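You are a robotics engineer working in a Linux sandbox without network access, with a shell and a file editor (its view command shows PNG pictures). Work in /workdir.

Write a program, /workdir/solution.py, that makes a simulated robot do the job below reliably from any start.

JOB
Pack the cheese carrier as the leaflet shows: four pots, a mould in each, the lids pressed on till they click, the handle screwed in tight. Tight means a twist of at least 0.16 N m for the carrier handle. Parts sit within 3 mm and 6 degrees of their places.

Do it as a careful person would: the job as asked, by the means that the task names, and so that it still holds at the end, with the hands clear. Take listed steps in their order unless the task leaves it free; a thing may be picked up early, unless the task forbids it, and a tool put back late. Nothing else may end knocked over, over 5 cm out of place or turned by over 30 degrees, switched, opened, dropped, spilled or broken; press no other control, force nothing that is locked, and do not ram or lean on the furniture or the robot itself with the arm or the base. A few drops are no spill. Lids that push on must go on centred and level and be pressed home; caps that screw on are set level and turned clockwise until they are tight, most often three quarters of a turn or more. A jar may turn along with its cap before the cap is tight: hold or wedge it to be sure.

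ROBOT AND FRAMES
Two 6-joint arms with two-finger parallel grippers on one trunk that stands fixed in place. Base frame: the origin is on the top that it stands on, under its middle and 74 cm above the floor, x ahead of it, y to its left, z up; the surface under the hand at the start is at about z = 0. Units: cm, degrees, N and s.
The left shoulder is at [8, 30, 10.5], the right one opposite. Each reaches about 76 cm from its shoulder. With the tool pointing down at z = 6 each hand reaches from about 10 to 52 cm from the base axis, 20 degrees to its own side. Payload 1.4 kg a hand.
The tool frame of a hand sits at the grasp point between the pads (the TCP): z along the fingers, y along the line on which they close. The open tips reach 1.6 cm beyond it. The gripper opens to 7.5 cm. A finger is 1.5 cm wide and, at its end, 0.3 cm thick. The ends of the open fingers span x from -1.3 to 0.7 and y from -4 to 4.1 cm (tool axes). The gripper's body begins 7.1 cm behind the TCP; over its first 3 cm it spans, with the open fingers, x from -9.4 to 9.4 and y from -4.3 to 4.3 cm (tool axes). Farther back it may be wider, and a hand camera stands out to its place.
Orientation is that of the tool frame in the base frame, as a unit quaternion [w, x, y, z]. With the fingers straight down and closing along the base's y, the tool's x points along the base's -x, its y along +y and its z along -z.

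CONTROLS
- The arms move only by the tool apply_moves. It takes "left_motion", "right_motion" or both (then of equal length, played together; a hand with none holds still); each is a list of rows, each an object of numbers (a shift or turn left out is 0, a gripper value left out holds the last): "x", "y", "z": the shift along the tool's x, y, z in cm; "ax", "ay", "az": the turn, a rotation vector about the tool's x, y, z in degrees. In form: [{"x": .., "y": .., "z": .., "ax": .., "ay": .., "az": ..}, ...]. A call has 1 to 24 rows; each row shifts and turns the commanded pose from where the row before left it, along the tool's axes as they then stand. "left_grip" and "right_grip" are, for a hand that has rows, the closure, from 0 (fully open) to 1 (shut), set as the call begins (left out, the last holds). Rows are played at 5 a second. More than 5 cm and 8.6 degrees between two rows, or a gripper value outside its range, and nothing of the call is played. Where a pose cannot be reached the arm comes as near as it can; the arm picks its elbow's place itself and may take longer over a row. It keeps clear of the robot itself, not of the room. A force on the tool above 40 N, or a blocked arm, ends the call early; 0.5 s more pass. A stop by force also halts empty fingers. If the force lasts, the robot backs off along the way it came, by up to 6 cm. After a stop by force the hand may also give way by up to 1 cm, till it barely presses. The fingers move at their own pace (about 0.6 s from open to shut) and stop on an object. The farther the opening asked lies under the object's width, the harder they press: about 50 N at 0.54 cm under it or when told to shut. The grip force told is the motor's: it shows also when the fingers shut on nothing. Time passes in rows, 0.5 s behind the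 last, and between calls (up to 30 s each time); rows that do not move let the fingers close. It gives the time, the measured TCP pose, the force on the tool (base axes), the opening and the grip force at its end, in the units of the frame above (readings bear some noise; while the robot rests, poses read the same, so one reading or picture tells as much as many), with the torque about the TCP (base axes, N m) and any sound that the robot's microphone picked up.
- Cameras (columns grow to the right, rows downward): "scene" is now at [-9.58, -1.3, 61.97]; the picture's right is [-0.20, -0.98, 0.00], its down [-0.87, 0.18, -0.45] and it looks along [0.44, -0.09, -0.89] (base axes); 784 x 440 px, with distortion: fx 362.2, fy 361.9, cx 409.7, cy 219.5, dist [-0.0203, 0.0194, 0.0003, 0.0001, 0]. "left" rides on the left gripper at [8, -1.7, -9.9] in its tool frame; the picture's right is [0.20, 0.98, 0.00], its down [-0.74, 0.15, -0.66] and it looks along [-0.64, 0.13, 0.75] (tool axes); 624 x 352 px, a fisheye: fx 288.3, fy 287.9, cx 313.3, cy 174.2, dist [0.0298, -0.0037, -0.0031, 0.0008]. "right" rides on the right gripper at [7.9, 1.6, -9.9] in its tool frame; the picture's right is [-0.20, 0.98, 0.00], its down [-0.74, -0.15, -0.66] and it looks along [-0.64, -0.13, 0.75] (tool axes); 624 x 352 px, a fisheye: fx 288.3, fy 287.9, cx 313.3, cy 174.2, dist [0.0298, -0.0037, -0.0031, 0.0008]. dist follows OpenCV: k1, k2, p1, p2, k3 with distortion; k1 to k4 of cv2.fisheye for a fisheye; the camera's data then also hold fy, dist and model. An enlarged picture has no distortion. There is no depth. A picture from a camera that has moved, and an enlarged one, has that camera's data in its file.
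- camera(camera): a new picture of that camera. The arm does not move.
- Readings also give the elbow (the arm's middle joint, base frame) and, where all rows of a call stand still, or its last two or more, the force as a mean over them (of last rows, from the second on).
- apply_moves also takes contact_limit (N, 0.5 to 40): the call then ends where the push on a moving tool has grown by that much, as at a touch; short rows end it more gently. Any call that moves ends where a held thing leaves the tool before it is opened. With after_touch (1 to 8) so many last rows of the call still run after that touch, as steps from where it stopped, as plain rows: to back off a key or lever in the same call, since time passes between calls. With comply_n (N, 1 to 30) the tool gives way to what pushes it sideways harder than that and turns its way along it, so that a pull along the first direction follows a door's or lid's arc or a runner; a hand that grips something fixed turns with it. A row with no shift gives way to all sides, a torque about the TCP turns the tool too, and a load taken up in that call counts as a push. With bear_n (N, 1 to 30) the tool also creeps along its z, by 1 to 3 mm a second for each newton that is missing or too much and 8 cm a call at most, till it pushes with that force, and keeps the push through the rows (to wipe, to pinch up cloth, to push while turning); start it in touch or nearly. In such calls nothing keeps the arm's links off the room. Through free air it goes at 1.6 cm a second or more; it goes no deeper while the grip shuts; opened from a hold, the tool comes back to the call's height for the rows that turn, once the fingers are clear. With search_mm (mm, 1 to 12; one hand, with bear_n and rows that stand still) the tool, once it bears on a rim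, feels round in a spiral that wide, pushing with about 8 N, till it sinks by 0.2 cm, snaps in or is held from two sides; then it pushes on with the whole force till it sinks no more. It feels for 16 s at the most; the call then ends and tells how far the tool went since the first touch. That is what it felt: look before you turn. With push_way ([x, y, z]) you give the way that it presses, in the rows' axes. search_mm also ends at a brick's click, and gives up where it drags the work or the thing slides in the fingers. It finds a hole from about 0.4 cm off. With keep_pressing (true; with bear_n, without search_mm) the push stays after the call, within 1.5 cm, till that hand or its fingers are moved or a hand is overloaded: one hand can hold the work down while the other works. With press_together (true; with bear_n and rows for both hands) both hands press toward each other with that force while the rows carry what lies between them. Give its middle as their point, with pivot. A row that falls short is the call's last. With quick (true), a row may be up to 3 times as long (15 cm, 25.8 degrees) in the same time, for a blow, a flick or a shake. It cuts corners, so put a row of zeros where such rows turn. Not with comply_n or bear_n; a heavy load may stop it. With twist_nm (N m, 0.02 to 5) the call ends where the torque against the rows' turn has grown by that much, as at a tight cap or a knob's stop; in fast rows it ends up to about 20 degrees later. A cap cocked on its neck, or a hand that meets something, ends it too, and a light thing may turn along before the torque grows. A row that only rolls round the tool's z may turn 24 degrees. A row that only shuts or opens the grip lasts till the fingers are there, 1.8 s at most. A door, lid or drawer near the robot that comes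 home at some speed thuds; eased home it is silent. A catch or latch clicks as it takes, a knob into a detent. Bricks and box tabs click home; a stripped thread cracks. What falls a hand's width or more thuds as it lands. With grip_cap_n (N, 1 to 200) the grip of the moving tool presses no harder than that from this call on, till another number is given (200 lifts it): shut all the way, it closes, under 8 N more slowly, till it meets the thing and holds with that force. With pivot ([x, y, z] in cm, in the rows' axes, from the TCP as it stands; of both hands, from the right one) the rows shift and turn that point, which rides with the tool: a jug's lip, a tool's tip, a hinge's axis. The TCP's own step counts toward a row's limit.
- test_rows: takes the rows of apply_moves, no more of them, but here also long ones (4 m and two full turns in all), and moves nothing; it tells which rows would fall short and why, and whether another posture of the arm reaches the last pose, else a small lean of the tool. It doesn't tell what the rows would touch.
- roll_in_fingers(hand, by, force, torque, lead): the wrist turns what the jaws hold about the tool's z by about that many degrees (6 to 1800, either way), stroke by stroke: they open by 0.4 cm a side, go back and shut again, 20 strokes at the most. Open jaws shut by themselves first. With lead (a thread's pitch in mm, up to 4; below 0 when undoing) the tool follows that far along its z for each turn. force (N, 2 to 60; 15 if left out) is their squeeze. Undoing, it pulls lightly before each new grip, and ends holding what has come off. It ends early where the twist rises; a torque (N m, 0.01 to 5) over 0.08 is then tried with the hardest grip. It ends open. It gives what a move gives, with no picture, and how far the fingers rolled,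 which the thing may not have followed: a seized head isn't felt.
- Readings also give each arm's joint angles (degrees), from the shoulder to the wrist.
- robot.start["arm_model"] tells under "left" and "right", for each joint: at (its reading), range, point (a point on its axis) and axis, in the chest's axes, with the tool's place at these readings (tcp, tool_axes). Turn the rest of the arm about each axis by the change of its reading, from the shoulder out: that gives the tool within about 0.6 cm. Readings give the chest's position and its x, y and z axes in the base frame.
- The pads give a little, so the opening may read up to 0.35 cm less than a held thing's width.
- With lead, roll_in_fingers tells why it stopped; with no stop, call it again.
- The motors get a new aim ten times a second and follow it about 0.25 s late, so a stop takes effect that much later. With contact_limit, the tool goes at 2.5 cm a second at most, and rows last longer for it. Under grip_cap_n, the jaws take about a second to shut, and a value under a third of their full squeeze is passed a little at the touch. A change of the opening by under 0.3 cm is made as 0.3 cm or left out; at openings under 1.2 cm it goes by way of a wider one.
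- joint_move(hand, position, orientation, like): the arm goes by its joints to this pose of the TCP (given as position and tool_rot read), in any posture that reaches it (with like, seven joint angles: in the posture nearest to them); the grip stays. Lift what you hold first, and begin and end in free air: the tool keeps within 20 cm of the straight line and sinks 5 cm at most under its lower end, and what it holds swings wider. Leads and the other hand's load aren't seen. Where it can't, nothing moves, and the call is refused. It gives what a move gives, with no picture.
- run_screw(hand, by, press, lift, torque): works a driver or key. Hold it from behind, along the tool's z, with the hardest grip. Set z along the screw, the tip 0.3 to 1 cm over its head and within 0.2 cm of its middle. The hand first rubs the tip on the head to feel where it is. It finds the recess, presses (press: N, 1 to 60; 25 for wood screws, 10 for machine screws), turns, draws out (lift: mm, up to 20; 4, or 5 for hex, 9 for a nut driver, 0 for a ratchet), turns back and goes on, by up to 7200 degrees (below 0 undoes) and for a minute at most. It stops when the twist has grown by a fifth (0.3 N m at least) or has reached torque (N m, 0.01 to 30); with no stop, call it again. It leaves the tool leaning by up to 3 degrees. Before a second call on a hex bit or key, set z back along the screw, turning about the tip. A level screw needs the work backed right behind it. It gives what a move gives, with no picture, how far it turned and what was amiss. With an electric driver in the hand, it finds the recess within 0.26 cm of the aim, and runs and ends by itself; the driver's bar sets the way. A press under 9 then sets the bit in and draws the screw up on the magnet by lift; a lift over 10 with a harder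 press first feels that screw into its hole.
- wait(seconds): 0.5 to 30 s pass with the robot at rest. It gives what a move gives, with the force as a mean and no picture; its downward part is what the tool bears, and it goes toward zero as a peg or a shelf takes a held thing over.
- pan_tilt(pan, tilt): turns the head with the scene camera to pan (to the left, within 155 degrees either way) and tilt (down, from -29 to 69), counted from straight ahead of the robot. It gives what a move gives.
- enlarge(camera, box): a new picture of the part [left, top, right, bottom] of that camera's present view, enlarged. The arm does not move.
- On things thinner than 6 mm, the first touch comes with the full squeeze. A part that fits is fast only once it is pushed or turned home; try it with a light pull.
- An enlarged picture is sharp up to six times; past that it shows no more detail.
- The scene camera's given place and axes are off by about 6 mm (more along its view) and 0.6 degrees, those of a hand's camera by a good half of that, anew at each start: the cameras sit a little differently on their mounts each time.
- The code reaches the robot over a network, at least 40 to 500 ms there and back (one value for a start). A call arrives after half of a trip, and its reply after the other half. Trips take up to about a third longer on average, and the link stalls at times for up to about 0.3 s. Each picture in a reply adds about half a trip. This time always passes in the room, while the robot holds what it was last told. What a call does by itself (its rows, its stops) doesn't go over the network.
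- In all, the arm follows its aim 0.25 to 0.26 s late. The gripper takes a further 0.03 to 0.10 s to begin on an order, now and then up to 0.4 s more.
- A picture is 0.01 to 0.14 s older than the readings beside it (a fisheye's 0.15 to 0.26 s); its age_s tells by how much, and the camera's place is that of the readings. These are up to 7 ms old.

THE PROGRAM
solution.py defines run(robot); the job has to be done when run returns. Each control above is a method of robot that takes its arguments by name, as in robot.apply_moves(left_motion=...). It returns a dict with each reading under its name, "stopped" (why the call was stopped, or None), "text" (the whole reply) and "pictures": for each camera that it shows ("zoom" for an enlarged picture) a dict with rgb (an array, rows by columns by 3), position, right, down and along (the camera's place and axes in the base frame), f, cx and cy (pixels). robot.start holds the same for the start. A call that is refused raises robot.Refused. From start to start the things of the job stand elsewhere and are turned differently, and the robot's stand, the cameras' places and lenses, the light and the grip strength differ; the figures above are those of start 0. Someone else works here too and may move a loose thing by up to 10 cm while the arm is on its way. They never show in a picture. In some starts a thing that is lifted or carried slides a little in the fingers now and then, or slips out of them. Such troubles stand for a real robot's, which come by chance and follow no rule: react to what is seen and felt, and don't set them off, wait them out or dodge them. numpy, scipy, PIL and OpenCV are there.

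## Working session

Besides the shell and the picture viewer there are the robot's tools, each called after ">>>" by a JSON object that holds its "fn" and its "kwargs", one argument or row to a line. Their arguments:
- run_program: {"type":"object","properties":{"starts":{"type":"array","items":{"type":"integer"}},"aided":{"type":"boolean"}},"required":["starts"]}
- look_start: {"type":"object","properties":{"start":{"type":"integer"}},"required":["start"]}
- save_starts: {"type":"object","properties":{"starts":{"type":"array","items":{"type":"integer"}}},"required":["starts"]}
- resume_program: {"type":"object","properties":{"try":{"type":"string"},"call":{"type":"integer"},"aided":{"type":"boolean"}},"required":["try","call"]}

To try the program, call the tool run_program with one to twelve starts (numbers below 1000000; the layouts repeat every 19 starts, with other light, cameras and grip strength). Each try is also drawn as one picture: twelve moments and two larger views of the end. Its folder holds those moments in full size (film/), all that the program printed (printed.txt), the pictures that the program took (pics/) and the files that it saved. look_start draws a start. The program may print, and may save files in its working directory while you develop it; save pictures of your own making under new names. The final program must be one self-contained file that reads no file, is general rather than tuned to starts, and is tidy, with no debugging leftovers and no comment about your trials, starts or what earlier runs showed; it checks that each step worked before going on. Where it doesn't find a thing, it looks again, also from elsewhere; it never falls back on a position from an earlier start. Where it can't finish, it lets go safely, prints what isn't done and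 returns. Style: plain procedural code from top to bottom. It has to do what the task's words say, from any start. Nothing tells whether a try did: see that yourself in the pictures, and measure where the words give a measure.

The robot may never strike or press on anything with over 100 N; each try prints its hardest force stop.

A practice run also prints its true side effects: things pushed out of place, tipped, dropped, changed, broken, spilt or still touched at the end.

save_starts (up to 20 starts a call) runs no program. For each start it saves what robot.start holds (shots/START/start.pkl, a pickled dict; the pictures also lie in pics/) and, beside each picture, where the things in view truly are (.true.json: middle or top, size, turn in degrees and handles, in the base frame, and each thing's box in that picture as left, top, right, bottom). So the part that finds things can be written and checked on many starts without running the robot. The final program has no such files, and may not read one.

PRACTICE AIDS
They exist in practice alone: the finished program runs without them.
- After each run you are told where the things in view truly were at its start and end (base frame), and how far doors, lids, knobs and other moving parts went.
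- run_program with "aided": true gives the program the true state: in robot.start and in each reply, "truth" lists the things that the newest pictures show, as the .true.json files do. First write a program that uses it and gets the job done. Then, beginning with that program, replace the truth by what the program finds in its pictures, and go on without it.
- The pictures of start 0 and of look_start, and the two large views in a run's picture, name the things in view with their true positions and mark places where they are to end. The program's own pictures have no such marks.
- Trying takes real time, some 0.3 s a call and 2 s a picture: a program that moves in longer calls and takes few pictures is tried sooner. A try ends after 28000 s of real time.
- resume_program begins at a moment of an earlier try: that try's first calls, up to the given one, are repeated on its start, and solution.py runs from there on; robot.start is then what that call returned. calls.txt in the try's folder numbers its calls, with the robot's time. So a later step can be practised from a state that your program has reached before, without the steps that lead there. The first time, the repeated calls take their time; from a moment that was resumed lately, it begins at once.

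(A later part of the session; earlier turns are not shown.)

```bash
cd /workdir/dev; ls -la; wc -l core.py arm.py job.py dbg.py build.py; cat build.py dbg.py; nproc; free -g
```

```text
total 248
drwxr-xr-x 2 agent agent  4096 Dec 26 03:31 .
drwxr-xr-x 7 agent agent  4096 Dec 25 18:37 ..
-rw-r--r-- 1 agent agent 15012 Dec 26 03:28 arm.py
-rw-r--r-- 1 agent agent 12404 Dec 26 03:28 arm_old.py
-rw-r--r-- 1 agent agent   778 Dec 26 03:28 build.py
-rw-r--r-- 1 agent agent 59822 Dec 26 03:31 built.py
-rw-r--r-- 1 agent agent 16305 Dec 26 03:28 core.py
-rw-r--r-- 1 agent agent 14369 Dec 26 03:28 core_old.py
-rw-r--r-- 1 agent agent  3382 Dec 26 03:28 dbg.py
-rw-r--r-- 1 agent agent  3338 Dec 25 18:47 dims.py
-rw-r--r-- 1 agent agent  1480 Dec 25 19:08 dv.py
-rw-r--r-- 1 agent agent   812 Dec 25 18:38 g1.py
-rw-r--r-- 1 agent agent  1566 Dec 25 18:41 g2.py
-rw-r--r-- 1 agent agent   533 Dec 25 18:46 g3.py
-rw-r--r-- 1 agent agent  1608 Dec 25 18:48 g4.py
-rw-r--r-- 1 agent agent   851 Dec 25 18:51 g5.py
-rw-r--r-- 1 agent agent  1089 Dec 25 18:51 g6.py
-rw-r--r-- 1 agent agent  1433 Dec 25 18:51 g7.py
-rw-r--r-- 1 agent agent  1493 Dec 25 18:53 g8.py
-rw-r--r-- 1 agent agent  1955 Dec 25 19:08 g9.py
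-rw-r--r-- 1 agent agent 25089 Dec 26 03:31 job.py
-rw-r--r-- 1 agent agent 11657 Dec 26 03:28 job_old.py
-rw-r--r-- 1 agent agent  2053 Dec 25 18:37 kin.py
-rw-r--r-- 1 agent agent  2402 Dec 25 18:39 mv.py
-rw-r--r-- 1 agent agent   572 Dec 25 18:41 sheet.py
-rw-r--r-- 1 agent agent   582 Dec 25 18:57 t1.py
-rw-r--r-- 1 agent agent  1712 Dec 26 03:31 t2.py
-rw-r--r-- 1 agent agent  2425 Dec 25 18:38 vis.py
  302 core.py
  323 arm.py
  523 job.py
   46 dbg.py
   14 build.py
 1208 total
import sys,base64,re,os
os.chdir('/workdir/dev')
parts=[a for a in sys.argv[1:] if a.endswith('.py')] or ['job.py']
res=[a for a in sys.argv[1:] if a.endswith('.pkl')]
wall=[int(a) for a in sys.argv[1:] if a.isdigit()] or [2100]
s=open('core.py').read()+f'WALL = {wall[0]}  #D\n'+''.join(open(f).read() for f in ['dbg.py','arm.py']+parts)
r='None'
if res: r=repr((int(re.findall(r'state_(\d+)',res[0])[0]),base64.b64encode(open(res[0],'rb').read()).decode()))
s+=f'RESUME = {r}  #D\n'
if 'final' in sys.argv:
    s=''.join(open(f).read() for f in ['core.py','arm.py']+parts)
    s=''.join(l for l in s.splitlines(True) if not l.rstrip().endswith('#D'))
compile(s,'solution.py','exec')
open('/workdir/dev/built.py' if 'test' in sys.argv else '/workdir/solution.py','w').write(s)


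import pickle, time, os, signal  #D
np.set_printoptions(precision=2, suppress=True, linewidth=200)  #D
DBG = {"n": 0, "t": time.time(), "log": [], "first": 0}  #D
def dbg_alarm(*a):  #D
    print("WATCHDOG", flush=True); dbg_flush(); os._exit(3)  #D
signal.signal(signal.SIGALRM, dbg_alarm); signal.alarm(WALL)  #D
def dbg_flush():  #D
    pickle.dump(DBG["log"], open("log.pkl", "wb"))  #D
def dbg(*a):  #D
    print("   ", *[round(x, 2) if isinstance(x, float) else x for x in a])  #D
def dbg_call(name, args, r):  #D
    DBG["n"] += 1  #D
    if time.time() - DBG["t"] > WALL or DBG["n"] - DBG["first"] > 1200: dbg_alarm()  #D
    known = ("stopped", "text", "clock", "pictures", "truth", "chest position", "chest axes", "head pan, tilt", "taken")  #D
    extra = {k: v for k, v in r.items() if k not in known and not k.startswith(("left_", "right_", "stopped")) and "joints allow" not in k}  #D
    if name in ("enlarge", "pan_tilt"):  #D
        return  #D
    DBG["log"].append((DBG["n"], name, args, {k: v for k, v in r.items() if k != "pictures"}))  #D
    hand = args.get("hand") or ("left" if "left_motion" in args else "right")  #D
    opts = {k: (len(v) if k.endswith("motion") else np.round(v, 2) if not isinstance(v, str) else v) for k, v in args.items()}  #D
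    print(f"#{DBG['n']} t={r.get('clock')} w={time.time()-DBG['t']:.0f}", name if name != "apply_moves" else "", " ".join(f"{k}={v}" for k, v in opts.items()), "->", r.get(hand + "_position"), "F", r.get(hand + "_contact_force"), "T", r.get(hand + "_torque"), "w", r.get(hand + "_grip_width"), r.get(hand + "_gripper_force"), ("STOP " + str(r["stopped"])) if r["stopped"] else "", extra or "")  #D
def dbg_show(tag, view, items, others=()):  #D
    im = view["rgb"].copy()  #D
    cols = [(255, 255, 0), (255, 0, 255), (0, 255, 255), (0, 255, 0)]  #D
    for i, it in enumerate(items):  #D
        P, _ = outline(view, it, [o for o in list(items) + list(others) if o is not it])  #D
        u, v, seen = in_view(view, project(view, P @ it["R"].T + it["p"]))  #D
        for a, b in zip(u[seen], v[seen]): im[b:b + 2, a:a + 2] = cols[i % 4]  #D
    cv2.putText(im, " ".join(f"{it.get('fit', 0):.2f}" for it in items), (5, im.shape[0] - 8), 0, 0.6, (0, 255, 0), 2)  #D
    cv2.imwrite(f"v{DBG['n']:03d}_{tag}.jpg", im[:, :, ::-1], [1, 85])  #D
    with open(f"v{DBG['n']:03d}_{tag}.pkl", "wb") as f:  #D
        pickle.dump({"view": {k: view[k] for k in ("position", "right", "down", "along", "f", "cx", "cy")}, "png": cv2.imencode(".png", view["rgb"])[1], "clear": np.packbits(view["clear"]), "items": items, "others": list(others)}, f)  #D
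    print(f"    v{DBG['n']}", tag, "; ".join(f"{it['p']} {it['R'][:, 2]} fit {it.get('fit', 0):.2f}/{it.get('count', 0)}" for it in items[:6]))  #D
def dbg_save(tag):  #D
    keep = {k: v for k, v in state.items() if k not in ("robot", "reading")}  #D
    keep["head"] = {k: v for k, v in keep["head"].items() if k != "rgb"}  #D
    keep["reading"] = {k: v for k, v in state["reading"].items() if k not in ("pictures", "arm_model")}  #D
    pickle.dump(keep, open(f"state_{DBG['n']}.pkl", "wb")); dbg_flush()  #D
    print("SAVED", tag, DBG["n"], flush=True)  #D
def dbg_load():  #D
    if RESUME is None: return False  #D
    import base64  #D
    state.update(pickle.loads(base64.b64decode(RESUME[1]))); DBG["n"] = DBG["first"] = RESUME[0]  #D
    return True  #D
2
               total        used        free      shared  buff/cache   available
Mem:               3           0           3           0           0           3
Swap:              0           0           0
```

```bash
cd /workdir/dev; cat core.py
```

```text
"""Packs the cheese carrier: pots, moulds, lids and handle. Units are cm, degrees and N, in the base frame."""
import cv2
import numpy as np
from scipy.ndimage import map_coordinates
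from scipy.spatial import cKDTree
from scipy.spatial.transform import Rotation

# ---------------------------------------------------------------- the things

UP = np.array([0.0, 0.0, 1.0])

# Per part: its hand, number and height; what it goes onto, its foot's height over the carrier's plate and how deep it
# goes in; where it is gripped when it stands and when it lies (height on the part, depth on the pad, width there);
# and the tilt from which it settles upright by itself.
PARTS = {
    "pot": dict(hand="left", count=4, height=5.0, onto="socket", seat=0.0, depth=1.6,
                standing=(4.0, 0.3, 5.35), lying=(3.3, 0.3, 5.25), steady=27),
    "mould": dict(hand="right", count=4, height=5.2, onto="pot", seat=1.2, depth=3.82,
                  standing=(4.55, 0.3, 5.35), lying=(4.4, 0.3, 5.35), steady=22),
    "lid": dict(hand="right", count=4, height=2.2, onto="mould", seat=6.0, depth=0.4,
                standing=(1.9, 0.75, 1.85), lying=(0.6, 0.7, 5.5), steady=70),
    "handle": dict(hand="right", count=1, height=10.5, onto="boss", seat=1.56, depth=0.8,
                   standing=(9.35, 0.2, 2.9), lying=(9.3, 0.65, 2.9), steady=0),
}

# The four sockets and the middle of the carrier's plate.
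PLACES = np.array([(4.39, 4.39, 1.4), (4.39, -4.39, 1.4), (-4.39, 4.39, 1.4), (-4.39, -4.39, 1.4), (0.0, 0.0, 1.4)])
MIDDLE = 4
CARRIER = [("boss" if k == MIDDLE else "socket", foot) for k, foot in enumerate(PLACES)]

# Outline of one open finger near its tip, in the tool frame.
FINGER_LINES = np.array([[(0.45, 4.07, 1.6), (0.6, 4.35, -0.72)], [(0.6, 4.35, -0.72), (0.7, 4.76, -2.5)],
                         [(-0.38, 3.75, 1.5), (-2.92, 3.75, -1.5)], [(0.45, 3.75, 1.6), (0.45, 4.07, 1.6)],
                         [(0.45, 3.75, 1.6), (-0.38, 3.75, 1.6)]])

# Turned shapes, in cm from their foot: sharp rims (height, radius) and walls (height, radius, height, radius).
SHAPES = {
    "pot": {"rims": [(5.0, 2.675), (5.0, 2.4), (0.3, 2.45)], "walls": [(0.3, 2.45, 5.0, 2.675)]},
    "mould": {"rims": [(5.2, 2.675), (5.2, 2.37), (3.82, 2.675), (0.16, 2.07)],
              "walls": [(3.82, 2.675, 5.2, 2.675), (0.16, 2.07, 3.82, 2.27)]},
    "lid": {"rims": [(0.7, 2.65), (0.49, 2.75), (2.2, 0.79), (0.7, 0.77), (1.91, 0.93)],
            "walls": [(0.49, 2.75, 0.7, 2.65), (0.7, 0.77, 1.91, 0.77), (1.91, 0.93, 2.2, 0.79)]},
    "handle": {"rims": [(0.0, 1.39), (1.1, 1.39), (8.35, 1.46), (10.5, 1.24)],
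               "walls": [(0.0, 1.39, 1.1, 1.39), (1.1, 1.39, 1.6, 0.6), (1.6, 0.6, 7.46, 0.6), (7.46, 0.7, 8.35, 1.46),
                         (8.35, 1.46, 10.35, 1.46), (10.35, 1.46, 10.5, 1.24)]},
    "socket": {"rims": [(1.56, 3.19), (1.56, 2.79), (0.0, 3.19)], "walls": [(0.0, 3.19, 1.56, 3.19)]},
    "boss": {"rims": [(1.56, 1.33), (0.0, 1.38), (2.33, 0.3)], "walls": [(0.0, 1.38, 1.56, 1.38), (1.56, 0.38, 2.3, 0.38)]},
    "fingers": {"rims": [], "walls": [], "lines": np.vstack([FINGER_LINES, FINGER_LINES * [1, -1, 1]])},
}

# Spots on each part that show its colour.
CORES = {"pot": [(0, 0, 1.5), (0, 0, 3.0), (1.5, 0, 4.3), (-1.5, 0, 4.3), (0, 1.5, 4.3), (0, -1.5, 4.3)],
         "mould": [(0, 0, 5.0), (1.3, 0, 4.8), (-1.3, 0, 4.8), (0, 1.3, 4.8), (0, -1.3, 4.8)],
         "lid": [(0, 0, 1.5), (1.9, 0, 0.6), (-1.9, 0, 0.6), (0, 1.9, 0.6), (0, -1.9, 0.6)],
         "handle": [(0, 0, 9.4), (0.7, 0, 9.4), (-0.7, 0, 9.4), (0, 0.7, 9.4), (0, -0.7, 9.4)]}


def unit(v):
    return v / np.linalg.norm(v, axis=-1, keepdims=True)


def turn(vector):
    return Rotation.from_rotvec(np.asarray(vector, float), degrees=True).as_matrix()


def between(a, b):
    """The shortest turn that takes direction a to direction b."""
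    return Rotation.align_vectors([b], [a])[0].as_matrix()


def compass(direction):
    return np.degrees(np.arctan2(direction[1], direction[0]))


def thing(parts, place, axes=None):
    """A rigid group of shapes: one shape's name, or a list of (name, foot in the group's own frame)."""
    if isinstance(parts, str):
        parts = [(parts, np.zeros(3))]
    return {"name": parts[0][0], "parts": parts, "p": np.array(place, float), "R": np.eye(3) if axes is None else axes}


def middle(item):
    return item["p"] + item["R"][:, 2] * (PARTS[item["name"]]["height"] / 2 if item["name"] in PARTS else 0)


def apart(one, other):
    return np.linalg.norm(middle(one) - middle(other))


def tilt_of(item):
    return np.degrees(np.arccos(np.clip(item["R"][2, 2], -1, 1)))


def lowest(item):
    axis = item["R"][:, 2]
    return item["p"][2] + min(z * axis[2] - r * np.hypot(*axis[:2]) for z, r in SHAPES[item["name"]]["rims"] + [(0, 1)])


def resting(name, tilt, heading, spot):
    """The part tipped toward the heading, with its middle over the spot and its lowest point at the spot's height."""
    item = thing(name, np.zeros(3), turn([0, 0, heading]) @ turn([0, tilt, 0]))
    return dict(item, p=spot - np.append(middle(item)[:2], lowest(item)))


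# ---------------------------------------------------------------- finding things in pictures

def project(view, points):
    """Pixels of base-frame points in an enlarged (distortion-free) picture."""
    d = points - view["position"]
    depth = np.maximum(d @ view["along"], 0.5)
    return np.stack([view["cx"] + view["f"] * (d @ view["right"]) / depth,
                     view["cy"] + view["f"] * (d @ view["down"]) / depth], -1)


def find_edges(view):
    """Adds the picture's edge points, and per edge direction the distance to the nearest of them."""
    image = cv2.GaussianBlur(np.sqrt(view["rgb"].astype(np.float32) + 12.0) * 20.0, (0, 0), 1.1)
    gx, gy = cv2.Sobel(image, cv2.CV_32F, 1, 0), cv2.Sobel(image, cv2.CV_32F, 0, 1)
    xx, yy, xy = (gx * gx).mean(2), (gy * gy).mean(2), (gx * gy).mean(2)
    angle = 0.5 * np.arctan2(2 * xy, xx - yy)
    strength = np.sqrt(0.5 * (xx + yy + np.hypot(xx - yy, 2 * xy)))
    low = max(9.0, 2.2 * float(np.median(strength)))
    crest = cv2.Canny((8 * strength * np.cos(angle)).astype(np.int16), (8 * strength * np.sin(angle)).astype(np.int16),
                      8 * low, 16 * low, L2gradient=True)
    v, u = np.nonzero(crest)
    a = angle[v, u]
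    before, after = (map_coordinates(strength, [v + s * np.sin(a), u + s * np.cos(a)], order=1, mode="nearest")
                     for s in (-1, 1))
    shift = np.clip(0.5 * (after - before) / np.maximum(2 * strength[v, u] - before - after, 1e-3), -0.7, 0.7)
    view["edges"] = np.c_[u + shift * np.cos(a), v + shift * np.sin(a)]
    view["tree"] = cKDTree(np.c_[view["edges"], 6 * np.cos(2 * a), 6 * np.sin(2 * a)])
    view["gaps"] = np.empty((8,) + crest.shape, np.float32)
    for k in range(8):
        alike = np.cos(2 * a - k * np.pi / 4) > 0.75
        blank = np.ones(crest.shape, np.uint8)
        blank[v[alike], u[alike]] = 0
        view["gaps"][k] = cv2.distanceTransform(blank, cv2.DIST_L2, 3)
    view.setdefault("clear", np.ones(crest.shape, bool))
    r, g, b = cv2.split(cv2.GaussianBlur(view["rgb"].astype(np.float32), (0, 0), 1.5) + 2.0)
    view["tints"] = {"pot": (r > 1.45 * g) & (r > 1.5 * b), "lid": (b > 1.35 * g) & (b > 1.55 * r),
                     "handle": (r > 1.1 * g) & (r < 2.3 * g) & (g > 1.15 * b),
                     "mould": (np.minimum(r, b) > 0.72 * np.maximum(r, b)) & (g > 70)}


def hidden(points, eye, item, margin):
    """Which points the item's walls, grown by the margin, hide from the eye."""
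    out = np.zeros(len(points), bool)
    start, way = (eye - item["p"]) @ item["R"], (points - eye) @ item["R"]
    rise = np.where(np.abs(way[:, 2]) < 1e-6, 1e-6, way[:, 2])
    for name, foot in item["parts"]:
        o = start - foot
        for z0, r0, z1, r1 in SHAPES[name]["walls"]:
            flare = (r1 - r0) / (z1 - z0)
            radius, growth = r0 + margin + flare * (o[2] - z0), flare * rise
            a = way[:, 0] ** 2 + way[:, 1] ** 2 - growth ** 2
            b = way[:, :2] @ o[:2] - radius * growth
            low, high = (z0 - margin - o[2]) / rise, (z1 + margin - o[2]) / rise
            enter, leave = np.maximum(np.minimum(low, high), 0), np.minimum(np.maximum(low, high), 1)
            t = np.stack([enter, leave, np.clip(-b / np.maximum(a, 1e-9), enter, leave)])
            out |= (enter < leave) & ((a * t * t + 2 * b * t).min(0) + o[:2] @ o[:2] < radius ** 2)
    return out


def outline(view, item, others=(), spacing=0.3):
    """The item's edges that the view should show: points and their directions, in the item's frame."""
    eye = (view["position"] - item["p"]) @ item["R"]
    points, ways = [], []
    for name, foot in item["parts"]:
        for height, radius in SHAPES[name]["rims"]:
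            a = np.linspace(0, 2 * np.pi, int(2 * np.pi * radius / spacing) + 1, endpoint=False)
            points.append(foot + np.c_[radius * np.cos(a), radius * np.sin(a), np.full(len(a), height)])
            ways.append(np.c_[-np.sin(a), np.cos(a), 0 * a])
        for a, b in np.array(SHAPES[name].get("lines", ())):
            share = np.linspace(0, 1, 2 * int(np.linalg.norm(b - a) / spacing * 2) + 3)[1::2]
            points.append(foot + a + np.outer(share, b - a))
            ways.append(np.tile(unit(b - a), (len(share), 1)))
        o = eye - foot
        for z0, r0, z1, r1 in SHAPES[name]["walls"]:
            flare, z = (r1 - r0) / (z1 - z0), np.arange(z0 + spacing / 2, z1 - 0.1, spacing)
            cosine = (r0 + flare * (o[2] - z0)) / max(np.hypot(o[0], o[1]), 1e-6)
            for side in (-1, 1) if abs(cosine) < 0.95 else ():
                a = np.arctan2(o[1], o[0]) + side * np.arccos(cosine)
                way = np.array([flare * np.cos(a), flare * np.sin(a), 1.0])
                points.append(foot + [r0 * np.cos(a), r0 * np.sin(a), z0] + np.outer(z - z0, way))
                ways.append(np.tile(unit(way), (len(z), 1)))
    points, ways = np.vstack(points), np.vstack(ways)
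    world = points @ item["R"].T + item["p"]
    keep = ~hidden(world, view["position"], item, -0.04)
    for other in others:
        keep &= ~hidden(world, view["position"], other, 0.12)
    return points[keep], ways[keep]


def in_view(view, pixels):
    """Rounded pixel indices, and which of them lie in the picture and clear of the fingers."""
    rows, columns = view["clear"].shape
    u, v = np.rint(pixels[..., 0]).astype(int), np.rint(pixels[..., 1]).astype(int)
    inside = (u > 1) & (u < columns - 2) & (v > 1) & (v < rows - 2)
    u, v = np.clip(u, 0, columns - 1), np.clip(v, 0, rows - 1)
    return u, v, inside & view["clear"][v, u]


def edge_normals(view, world, ways):
    pixels = project(view, world)
    step = project(view, world + 0.02 * ways) - pixels
    return pixels, np.arctan2(step[..., 0], -step[..., 1])


def match(view, item, points, ways, shifts, reach):
    """For each shift of the item, the share of its outline that lies within reach (pixels) of like edges."""
    world = points @ item["R"].T + item["p"]
    _, angle = edge_normals(view, world, ways @ item["R"].T)
    u, v, seen = in_view(view, project(view, world + shifts[:, None]))
    gap = view["gaps"][np.rint(angle * 8 / np.pi).astype(int) % 8, v, u]
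    return (np.maximum(0, 1 - gap / reach) * seen).sum(1) / np.maximum(seen.sum(1), 0.5 * len(points) + 1)


def refine(view, item, others=(), slack=(1.0, 1.0, 1.0, 4.0, 4.0, 4.0), reaches=(5, 4, 3, 2.2, 1.6, 1.2, 1.2)):
    """Fits the item's pose to the edges; slack is how far it may be off (cm along, degrees about x, y, z)."""
    item = dict(item)
    moved, stiffness = np.zeros(6), np.diag(4.0 / np.square(slack))
    for k, reach in enumerate(reaches):
        if k in (0, 3):
            points, ways = outline(view, item, others)
            if len(points) < 30:
                return dict(item, fit=0.0, count=0)
        world = points @ item["R"].T + item["p"]
        centre = world.mean(0)
        pixels, angle = edge_normals(view, world, ways @ item["R"].T)
        normal = np.c_[np.cos(angle), np.sin(angle)]
        seen = in_view(view, pixels)[2]
        distance, nearest = view["tree"].query(np.c_[pixels, 6 * np.cos(2 * angle), 6 * np.sin(2 * angle)])
        error = ((view["edges"][nearest] - pixels) * normal).sum(1)
        weight = seen * (distance < 2 * reach + 2.5) / (1 + (error / reach) ** 2) ** 2
        slope = np.stack([((project(view, world + 0.01 * e) - pixels) * normal).sum(1) * 100 for e in np.eye(3)], 1)
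        jacobian = np.c_[slope, np.radians(np.cross(world - centre, slope))]
        step = np.linalg.solve(jacobian.T @ (jacobian * weight[:, None]) + stiffness,
                               jacobian.T @ (weight * error) - stiffness @ moved)
        moved += step
        item["p"] = centre + step[:3] + turn(step[3:]) @ (item["p"] - centre)
        item["R"] = turn(step[3:]) @ item["R"]
    item["count"] = int(seen.sum())
    item["fit"] = float((seen * (distance < 4) / (1 + (error / 1.5) ** 4)).sum() / max(seen.sum(), 0.4 * len(points)))
    return item


def locate(view, item, others=(), spread=1.5, slack=(1.0, 1.0, 1.0, 4.0, 4.0, 4.0), tries=6):
    """Searches a cube of half-width spread round the item's pose and refines the best few matches."""
    points, ways = outline(view, item, others, 0.45)
    if len(points) < 8:
        return dict(item, fit=0.0, count=0)
    sight = unit(points.mean(0) @ item["R"].T + item["p"] - view["position"])
    across = unit(np.cross(sight, view["down"]))
    flat, deep = np.linspace(-spread, spread, 25), np.linspace(-spread, spread, 9)
    shifts = np.stack(np.meshgrid(flat, flat, deep), -1).reshape(-1, 3) @ [across, np.cross(sight, across), sight]
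    scale = view["f"] / ((item["p"] - view["position"]) @ view["along"])
    score = match(view, item, points, ways, shifts, max(3.0, scale * spread / 10))
    found = []
    for _ in range(tries):
        best = shifts[score.argmax()]
        found.append(refine(view, dict(item, p=item["p"] + best), others, slack))
        off = shifts - best
        score[np.linalg.norm(off - 0.75 * np.outer(off @ sight, sight), axis=1) < 0.14 * spread] = -1
    return max(found, key=lambda candidate: candidate["fit"])


def tinted(view, item, shifts):
    """For each shift of the item, whether the picture has the item's colour there."""
    name = item["name"]
    if name not in CORES:
        return np.ones(len(shifts), bool)
    u, v, seen = in_view(view, project(view, np.array(CORES[name]) @ item["R"].T + item["p"] + shifts[:, None]))
    return (view["tints"][name][v, u] & seen).sum(1) >= np.maximum(0.6 * seen.sum(1), 2)


def scan(view, postures, centre, half, slack, others=(), tries=14, step=0.4):
    """Slides each posture of a thing over the table, half (x, y) to each side of the centre; gives the best fits."""
    tile = np.arange(-5.0, 5.0, step)
    shifts = np.stack(np.meshgrid(tile, tile, [0.0]), -1).reshape(-1, 3)
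    peaks = []
    for x in centre[0] + np.arange(5 - half[0], half[0], 10.0):
        for y in centre[1] + np.arange(5 - half[1], half[1], 10.0):
            for posture in postures:
                probe = dict(posture, p=posture["p"] + [x, y, 0])
                likely = shifts[tinted(view, probe, shifts)]
                depth = (probe["p"] - view["position"]) @ view["along"]
                if len(likely) and depth > 5:
                    points, ways = outline(view, probe, spacing=0.6)
                    score = match(view, probe, points, ways, likely, max(3.0, view["f"] * step / depth))
                    while score.max() > 0.25:
                        best = likely[score.argmax()]
                        peaks.append((score.max(), dict(probe, p=probe["p"] + best)))
                        score[np.linalg.norm(likely - best, axis=1) < 4] = 0
    chosen = []
    for _, item in sorted(peaks, key=lambda peak: -peak[0]):
        if len(chosen) < tries and sum(apart(item, c) < 2.5 for c in chosen) < min(len(postures), 5):
            chosen.append(item)
    found = []
    for item in sorted((refine(view, c, others, slack) for c in chosen), key=lambda c: -c["fit"]):
        if tinted(view, item, np.zeros((1, 3)))[0] and all(apart(item, c) > 3.5 for c in found):
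            found.append(item)
    return found
```

```bash
cd /workdir/dev; cat arm.py
```

```text
# ---------------------------------------------------------------- arms

state = {}
SIDE = {"left": 1, "right": -1}
JOINTS = [0, 1, 3, 4, 5, 6]
STIFFNESS = np.array([80.0, 80.0, 80.0, 40.0, 10.0, 10.0]) * 100  # of the joints, N cm per radian
OPEN = 7.5
SQUEEZE = 35
# One finger as balls (x, y from its pad, z, radius) and as slices (z, front x, back x, thickness).
FINGER_BALLS = np.array([(0.05, 0.15, 1.3, 0.35), (-0.3, 0.25, 0.0, 0.55), (-1.0, 0.4, -2.0, 1.0),
                         (-0.3, 1.0, -4.7, 1.2), (-4.2, 0.8, -5.0, 1.2), (-8.0, 0.8, -7.0, 1.4)])
FINGER_SLICES = ((1.7, 0.5, -0.45, 0.35), (-0.7, 0.65, -2.3, 0.65), (-6.3, 1.0, -7.0, 2.3))


class Trouble(Exception):
    """A step did not work out and may be tried again."""


def call(name, **arguments):
    try:
        reply = getattr(state["robot"], name)(**arguments)
    except state["robot"].Refused as refusal:
        raise Trouble(f"{name} was refused: {refusal}")
    if "clock" in reply:
        state["reading"] = reply
    state["heard"] += str(reply.get("heard", ""))
    dbg_call(name, arguments, reply)  #D
    return reply


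def reading(hand, name):
    return np.array(state["reading"][hand + "_" + name], float)


def read_axes(hand):
    return Rotation.from_quat(np.roll(reading(hand, "tool_rot"), -1)).as_matrix()


def pose(hand):
    """The TCP's place, and the tool's axes corrected by what its camera has shown of the true upright."""
    return reading(hand, "position"), read_axes(hand) @ state[hand]["skew"]


def leaning(heading, lean):
    """Tool axes with the fingers closing level, pointing down and by lean degrees toward the heading."""
    return turn([0, 0, heading]) @ turn([0, -lean, 0]) @ np.diag([-1.0, 1.0, -1.0])


def heading_of(axes):
    return compass(axes[:, 1]) - 90


def wrapped(angle):
    return (angle + 180) % 360 - 180


def arm_foot(hand):
    return np.array(state["model"][hand]["point"][0][:2]) + state["chest"][:2]


def bearing(hand, place):
    return compass(place[:2] - arm_foot(hand))


def chain(hand, angles):
    """The TCP's place, the tool's axes and the Jacobian at these joint angles."""
    model = state["model"][hand]
    spin, shift, lines = np.eye(3), np.zeros(3), []
    for joint, angle in zip(JOINTS, angles):
        point, axle = model["point"][joint] + state["chest"], np.array(model["axis"][joint])
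        lines.append((spin @ point + shift, spin @ axle))
        step = turn(axle * (angle - model["at"][joint]))
        spin, shift = spin @ step, shift + spin @ (point - step @ point)
    tcp = spin @ (model["tcp"] + state["chest"]) + shift
    points, axles = np.array(lines).transpose(1, 0, 2)
    return tcp, spin @ np.array(model["tool_axes"]).T, np.c_[np.cross(axles, tcp - points), axles].T


def joint_room(hand, place, axes):
    """Degrees left to the nearest joint limit, or to a stretched elbow, at this pose; negative if out of reach."""
    limits = np.array(state["model"][hand]["range"])[JOINTS]
    limits[2, 0] = 40.0
    axes, swing = axes @ state[hand]["skew"].T, bearing(hand, place)
    spins = np.array(state["model"][hand]["axis"])[:, 2]
    roll = np.clip(wrapped(heading_of(axes) - swing), -110, 110)
    angles = np.array([swing * np.sign(spins[0]), 15.0, 90.0, 50.0, 90.0, roll * SIDE[hand]])
    weights = np.repeat([1.0, 20.0], 3)
    for _ in range(25):
        tcp, tool, jacobian = chain(hand, angles)
        error = weights * np.append(place - tcp, Rotation.from_matrix(axes @ tool.T).as_rotvec())
        if np.linalg.norm(error) < 0.1:
            dbg_angles[:] = angles  #D
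            return float(np.minimum(angles - limits[:, 0], limits[:, 1] - angles).min())
        jacobian = weights[:, None] * jacobian
        step = np.degrees(np.linalg.solve(jacobian.T @ jacobian + 0.5 * np.eye(6), jacobian.T @ error))
        angles += step * min(1.0, 30 / np.abs(step).max())
    return -90.0
dbg_angles = np.zeros(6)  #D


def move(hand, *poses, pace=3.0, swing=8.0, rest=0, opening=None, **limits):
    """Moves the TCP straight through the poses, at most pace cm and swing degrees a row, then rests some rows.

    Tells whether one of the given limits stopped it."""
    place, axes, rows = reading(hand, "position"), read_axes(hand), []
    for goal, goal_axes in poses:
        way = goal - place
        spin = Rotation.from_matrix(axes.T @ goal_axes @ state[hand]["skew"].T).as_rotvec(degrees=True)
        count = int(max(1, np.ceil(np.linalg.norm(way) / pace), np.ceil(np.linalg.norm(spin) / swing)))
        for _ in range(count):
            rows.append(dict(zip(("x", "y", "z", "ax", "ay", "az"), (np.append(way @ axes, spin) / count).tolist())))
            axes = axes @ turn(spin / count)
        place = goal
    rows += [{"z": 0.0}] * rest
    jaws = {} if opening is None else {hand + "_grip": 1 - opening / OPEN}
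    for first in range(0, len(rows), 24):
        stopped = call("apply_moves", **{hand + "_motion": rows[first:first + 24]}, **jaws, **limits)["stopped"]
        if state[hand]["held"] and ("left the tool" in str(stopped) or not gripping(hand)):
            state["dropped"], state[hand]["held"] = state[hand]["held"]["name"], None
            raise Trouble(f"the {state['dropped']} slipped out of the fingers")
        if stopped:
            state[hand]["wound"] = np.zeros(6)
            if not limits:
                raise Trouble(f"a move was cut short ({stopped})")
            return True
    return False


def settle(hand, place, axes, within=0.08, tries=3):
    """Takes out what friction left of the last move."""
    for _ in range(tries):
        now, now_axes = pose(hand)
        if np.linalg.norm(now - place) < within and Rotation.from_matrix(now_axes.T @ axes).magnitude() < 0.02:
            return
        move(hand, (place, axes))


def spring(hand, force):
    """How far the command has to lie beyond the tool (cm, degrees) for the soft joints to push straight down."""
    jacobian = chain(hand, reading(hand, "joint angles")[JOINTS])[2]
    give = jacobian @ (-force * jacobian[2] / STIFFNESS)
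    return np.append(give[:3], np.degrees(give[3:]))


def press(hand, force, over=None):
    """Pushes down on what the hand touches with about this force, steering the TCP back over the given place."""
    place, axes = pose(hand)
    more = spring(hand, force) - state[hand]["wound"]
    state[hand]["wound"] = state[hand]["wound"] + more
    drift = 0 if over is None else (over - place) * [1, 1, 0]
    move(hand, (place + more[:3] + drift, turn(more[3:]) @ axes), pace=0.7, rest=1)


def set_jaws(hand, opening, force=200):
    call("apply_moves", **{hand + "_motion": [{"z": 0.0}], hand + "_grip": 1 - opening / OPEN}, grip_cap_n=force)


def gripping(hand):
    return reading(hand, "gripper_force") > 3 and reading(hand, "grip_width") > 0.8


def rise(hand, by, **options):
    place, axes = pose(hand)
    move(hand, (place + by * UP, axes), pace=1.5, **options)


def in_hand(hand, item):
    """The item's pose in the tool frame."""
    place, axes = pose(hand)
    return dict(item, p=(item["p"] - place) @ axes, R=axes.T @ item["R"])


def at_tool(item, place, axes):
    """The base-frame pose of an item given in the tool frame."""
    return dict(item, p=place + axes @ item["p"], R=axes @ item["R"])


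def packed(carrier):
    """The carrier with all that has been put into it."""
    return dict(carrier, parts=CARRIER + [(name, PLACES[k] + PARTS[name]["seat"] * UP) for name, k in state["placed"]])


def loose(name):
    return [item for item in state["loose"] if item["name"] == name]


def missing(name):
    """How many parts of this kind are neither packed, held nor known to lie somewhere."""
    held = state[PARTS[name]["hand"]]["held"]
    names = [kind for kind, _ in state["placed"]] + [item["name"] for item in state["loose"] + [held] if item]
    return PARTS[name]["count"] - names.count(name)


def obstacles(hand, skip=None):
    """The robot's own feet and what is known to be on the table, as upright posts (x, y, radius, top)."""
    posts = [(*arm_foot(side), 5.5, 16.0) for side in SIDE] + [(*state["chest"][:2], 6.0, 60.0)]
    items = [item for item in state["loose"] if not skip or apart(item, skip) > 3]
    for item in items + ([packed(state[hand]["carrier"])] if state[hand]["carrier"] else []):
        for name, foot in item["parts"]:
            for z0, r0, z1, r1 in SHAPES[name]["walls"]:
                for z in np.linspace(z0, z1, 3) if tilt_of(item) > 20 else (z1,):
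                    x, y, top = item["p"] + item["R"] @ (foot + z * UP)
                    posts.append((x, y, max(r0, r1), top + max(r0, r1) * np.hypot(*item["R"][:2, 2])))
    return np.array(posts)


def with_floor(posts, height):
    return np.vstack([posts, (0, 0, 200, height)])


def clearance(hand, place, axes, opening, posts, held=None):
    """The least gap between the posts and the fingers, the hand's camera or a held part."""
    finger = FINGER_BALLS + [0, opening / 2, 0, 0]
    balls = [finger, finger * [1, -1, 1, 1], [(8.3, -1.7 * SIDE[hand], -10.3, 1.9)]]
    a = np.linspace(0, 2 * np.pi, 8, endpoint=False)
    for height, radius in SHAPES[held["name"]]["rims"] if held else ():
        rim = np.c_[radius * np.cos(a), radius * np.sin(a), 0 * a + height]
        balls.append(np.c_[rim @ held["R"].T + held["p"], 0 * a + 0.2])
    balls = np.vstack(balls)
    centres = balls[:, :3] @ axes.T + place
    beside = np.linalg.norm(centres[:, None, :2] - posts[:, :2], axis=2) - posts[:, 2]
    above = centres[:, 2:] - posts[:, 3]
    gaps = np.hypot(np.maximum(beside, 0), np.maximum(above, 0)) + np.minimum(np.maximum(beside, above), 0)
    return float((gaps.min(1) - balls[:, 3]).min())


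def travel(hand, place, axes, opening=None):
    """Goes to a pose up, across and down, no higher than it takes to clear what stands between."""
    (start, start_axes), held, foot = pose(hand), state[hand]["held"], arm_foot(hand)
    first, last = bearing(hand, start), bearing(hand, place)
    swing = last + wrapped(heading_of(axes) - last) - first - wrapped(heading_of(start_axes) - first)
    lean = Rotation.from_matrix(start_axes.T @ turn([0, 0, -swing]) @ axes).as_rotvec(degrees=True)
    count = int(np.ceil(max(np.linalg.norm((place - start)[:2]) / 3, np.hypot(swing, np.linalg.norm(lean)) / 8, 1)))
    nearest = min(np.linalg.norm(start[:2] - foot), np.linalg.norm(place[:2] - foot), 24.0)
    all_known = held and missing("pot" if hand == "left" else "mould") <= 0
    posts = obstacles(hand)
    posts = with_floor(posts[posts[:, 3] < 15], 2.8 if all_known else 5.8)
    width = max(float(reading(hand, "grip_width")), opening or 0)
    route, heights = [], []
    for share in np.linspace(0, 1, count + 1):
        out = (start + share * (place - start))[:2] - foot
        spot = foot + unit(out) * max(np.linalg.norm(out), nearest)
        tool = turn([0, 0, share * swing]) @ start_axes @ turn(share * lean)
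        height = min(start[2], place[2])
        while height < 26 and clearance(hand, np.append(spot, height), tool, width, posts, held) < 1.2:
            height += 0.4
        route.append((spot, tool))
        heights.append(height)
    heights = np.array([max(heights[max(k - 1, 0):k + 2]) for k in range(count + 1)])
    heights[[0, -1]] = np.maximum(heights[[0, -1]], (start[2], place[2]))
    heights = np.minimum(np.maximum.accumulate(heights), np.maximum.accumulate(heights[::-1])[::-1])
    stops = [(np.append(spot, height), tool) for (spot, tool), height in zip(route, heights)]
    leave = [stops[0]] * 2 if heights[0] > start[2] + 0.3 else []
    arrive = [stops[-1], (place, axes)] if heights[-1] > place[2] + 0.1 else []
    move(hand, *leave, *stops[1:], *arrive, pace=3.5, swing=8.4, rest=1, opening=opening)


def park(hand, outward=40, distance=22):
    heading = SIDE[hand] * outward
    place = np.append(arm_foot(hand), 17.0) + turn([0, 0, heading]) @ [distance, 0, 0]
    travel(hand, place, leaning(heading, 10), OPEN)


# ---------------------------------------------------------------- cameras

CLOSE, WIDE, WIDEST = (150, 0, 470, 200), (115, 0, 505, 250), (60, 0, 564, 300)


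def survey(target, half_width):
    """An enlarged picture by the head camera that covers half_width cm to each side of the target."""
    head = state["head"]
    sight = target - head["position"]
    tilt = np.degrees(np.arctan2(-sight[2], np.hypot(sight[0], sight[1])))
    call("pan_tilt", pan=float(compass(sight)), tilt=float(min(tilt, 68.0)))
    half = min(head["f"] * half_width / np.linalg.norm(sight), 340.0)
    box = [head["cx"] - half, head["cy"] - 0.56 * half, head["cx"] + half, head["cy"] + 0.56 * half]
    view = dict(call("enlarge", camera="scene", box=[int(edge) for edge in box])["pictures"]["zoom"])
    find_edges(view)
    return view


def look(hand, box=CLOSE):
    """An enlarged picture by a hand's camera, placed by where it shows the fingertips, with the fingers masked."""
    view = dict(call("enlarge", camera=hand, box=list(box))["pictures"]["zoom"])
    find_edges(view)
    mounts, opening = state[hand]["mounts"], float(reading(hand, "grip_width"))
    place, axes = pose(hand)
    view["position"] = (view["position"] - place) @ read_axes(hand)
    for key in ("right", "down", "along"):
        view[key] = view[key] @ read_axes(hand)
    if opening > OPEN - 0.1 and len(mounts) < 5:
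        tips = locate(view, thing("fingers", np.zeros(3)), spread=1.1, slack=(0.4, 0.4, 0.4, 0.2, 0.2, 0.2), tries=10)
        dbg("tips", tips["p"], tips["fit"])  #D
        if tips["fit"] > 0.55:
            mounts.append(tips["p"])
    if mounts:
        view["position"] = view["position"] - np.median(mounts, axis=0)
    covered = np.zeros(view["clear"].shape, np.uint8)
    for side in (-1, 1):
        slices = [[(x, side * (opening / 2 + y), z) for x in (front, back) for y in (0, thick)]
                  for z, front, back, thick in FINGER_SLICES]
        for near, far in zip(slices, slices[1:]):
            cv2.fillConvexPoly(covered, cv2.convexHull(project(view, np.array(near + far)).astype(np.int32)), 1)
    view["clear"] = cv2.dilate(covered, np.ones((9, 9), np.uint8)) == 0
    view["position"] = place + axes @ view["position"]
    for key in ("right", "down", "along"):
        view[key] = axes @ view[key]
    return view


def level(hand, view, upright):
    """Corrects the hand's tilt, and its picture's, so that a thing known to stand upright does; gives that thing."""
    place, axes = pose(hand)
    fix = between(upright["R"][:, 2], UP)
    state[hand]["skew"] = Rotation.from_matrix(read_axes(hand).T @ fix @ axes).as_matrix()
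    state[hand]["levelled"] = True
    view["position"] = place + fix @ (view["position"] - place)
    for key in ("right", "down", "along"):
        view[key] = fix @ view[key]
    dbg("level", Rotation.from_matrix(fix).as_rotvec(degrees=True), "skew", Rotation.from_matrix(state[hand]["skew"]).as_rotvec(degrees=True))  #D
    return dict(upright, p=place + fix @ (upright["p"] - place), R=fix @ upright["R"])
```

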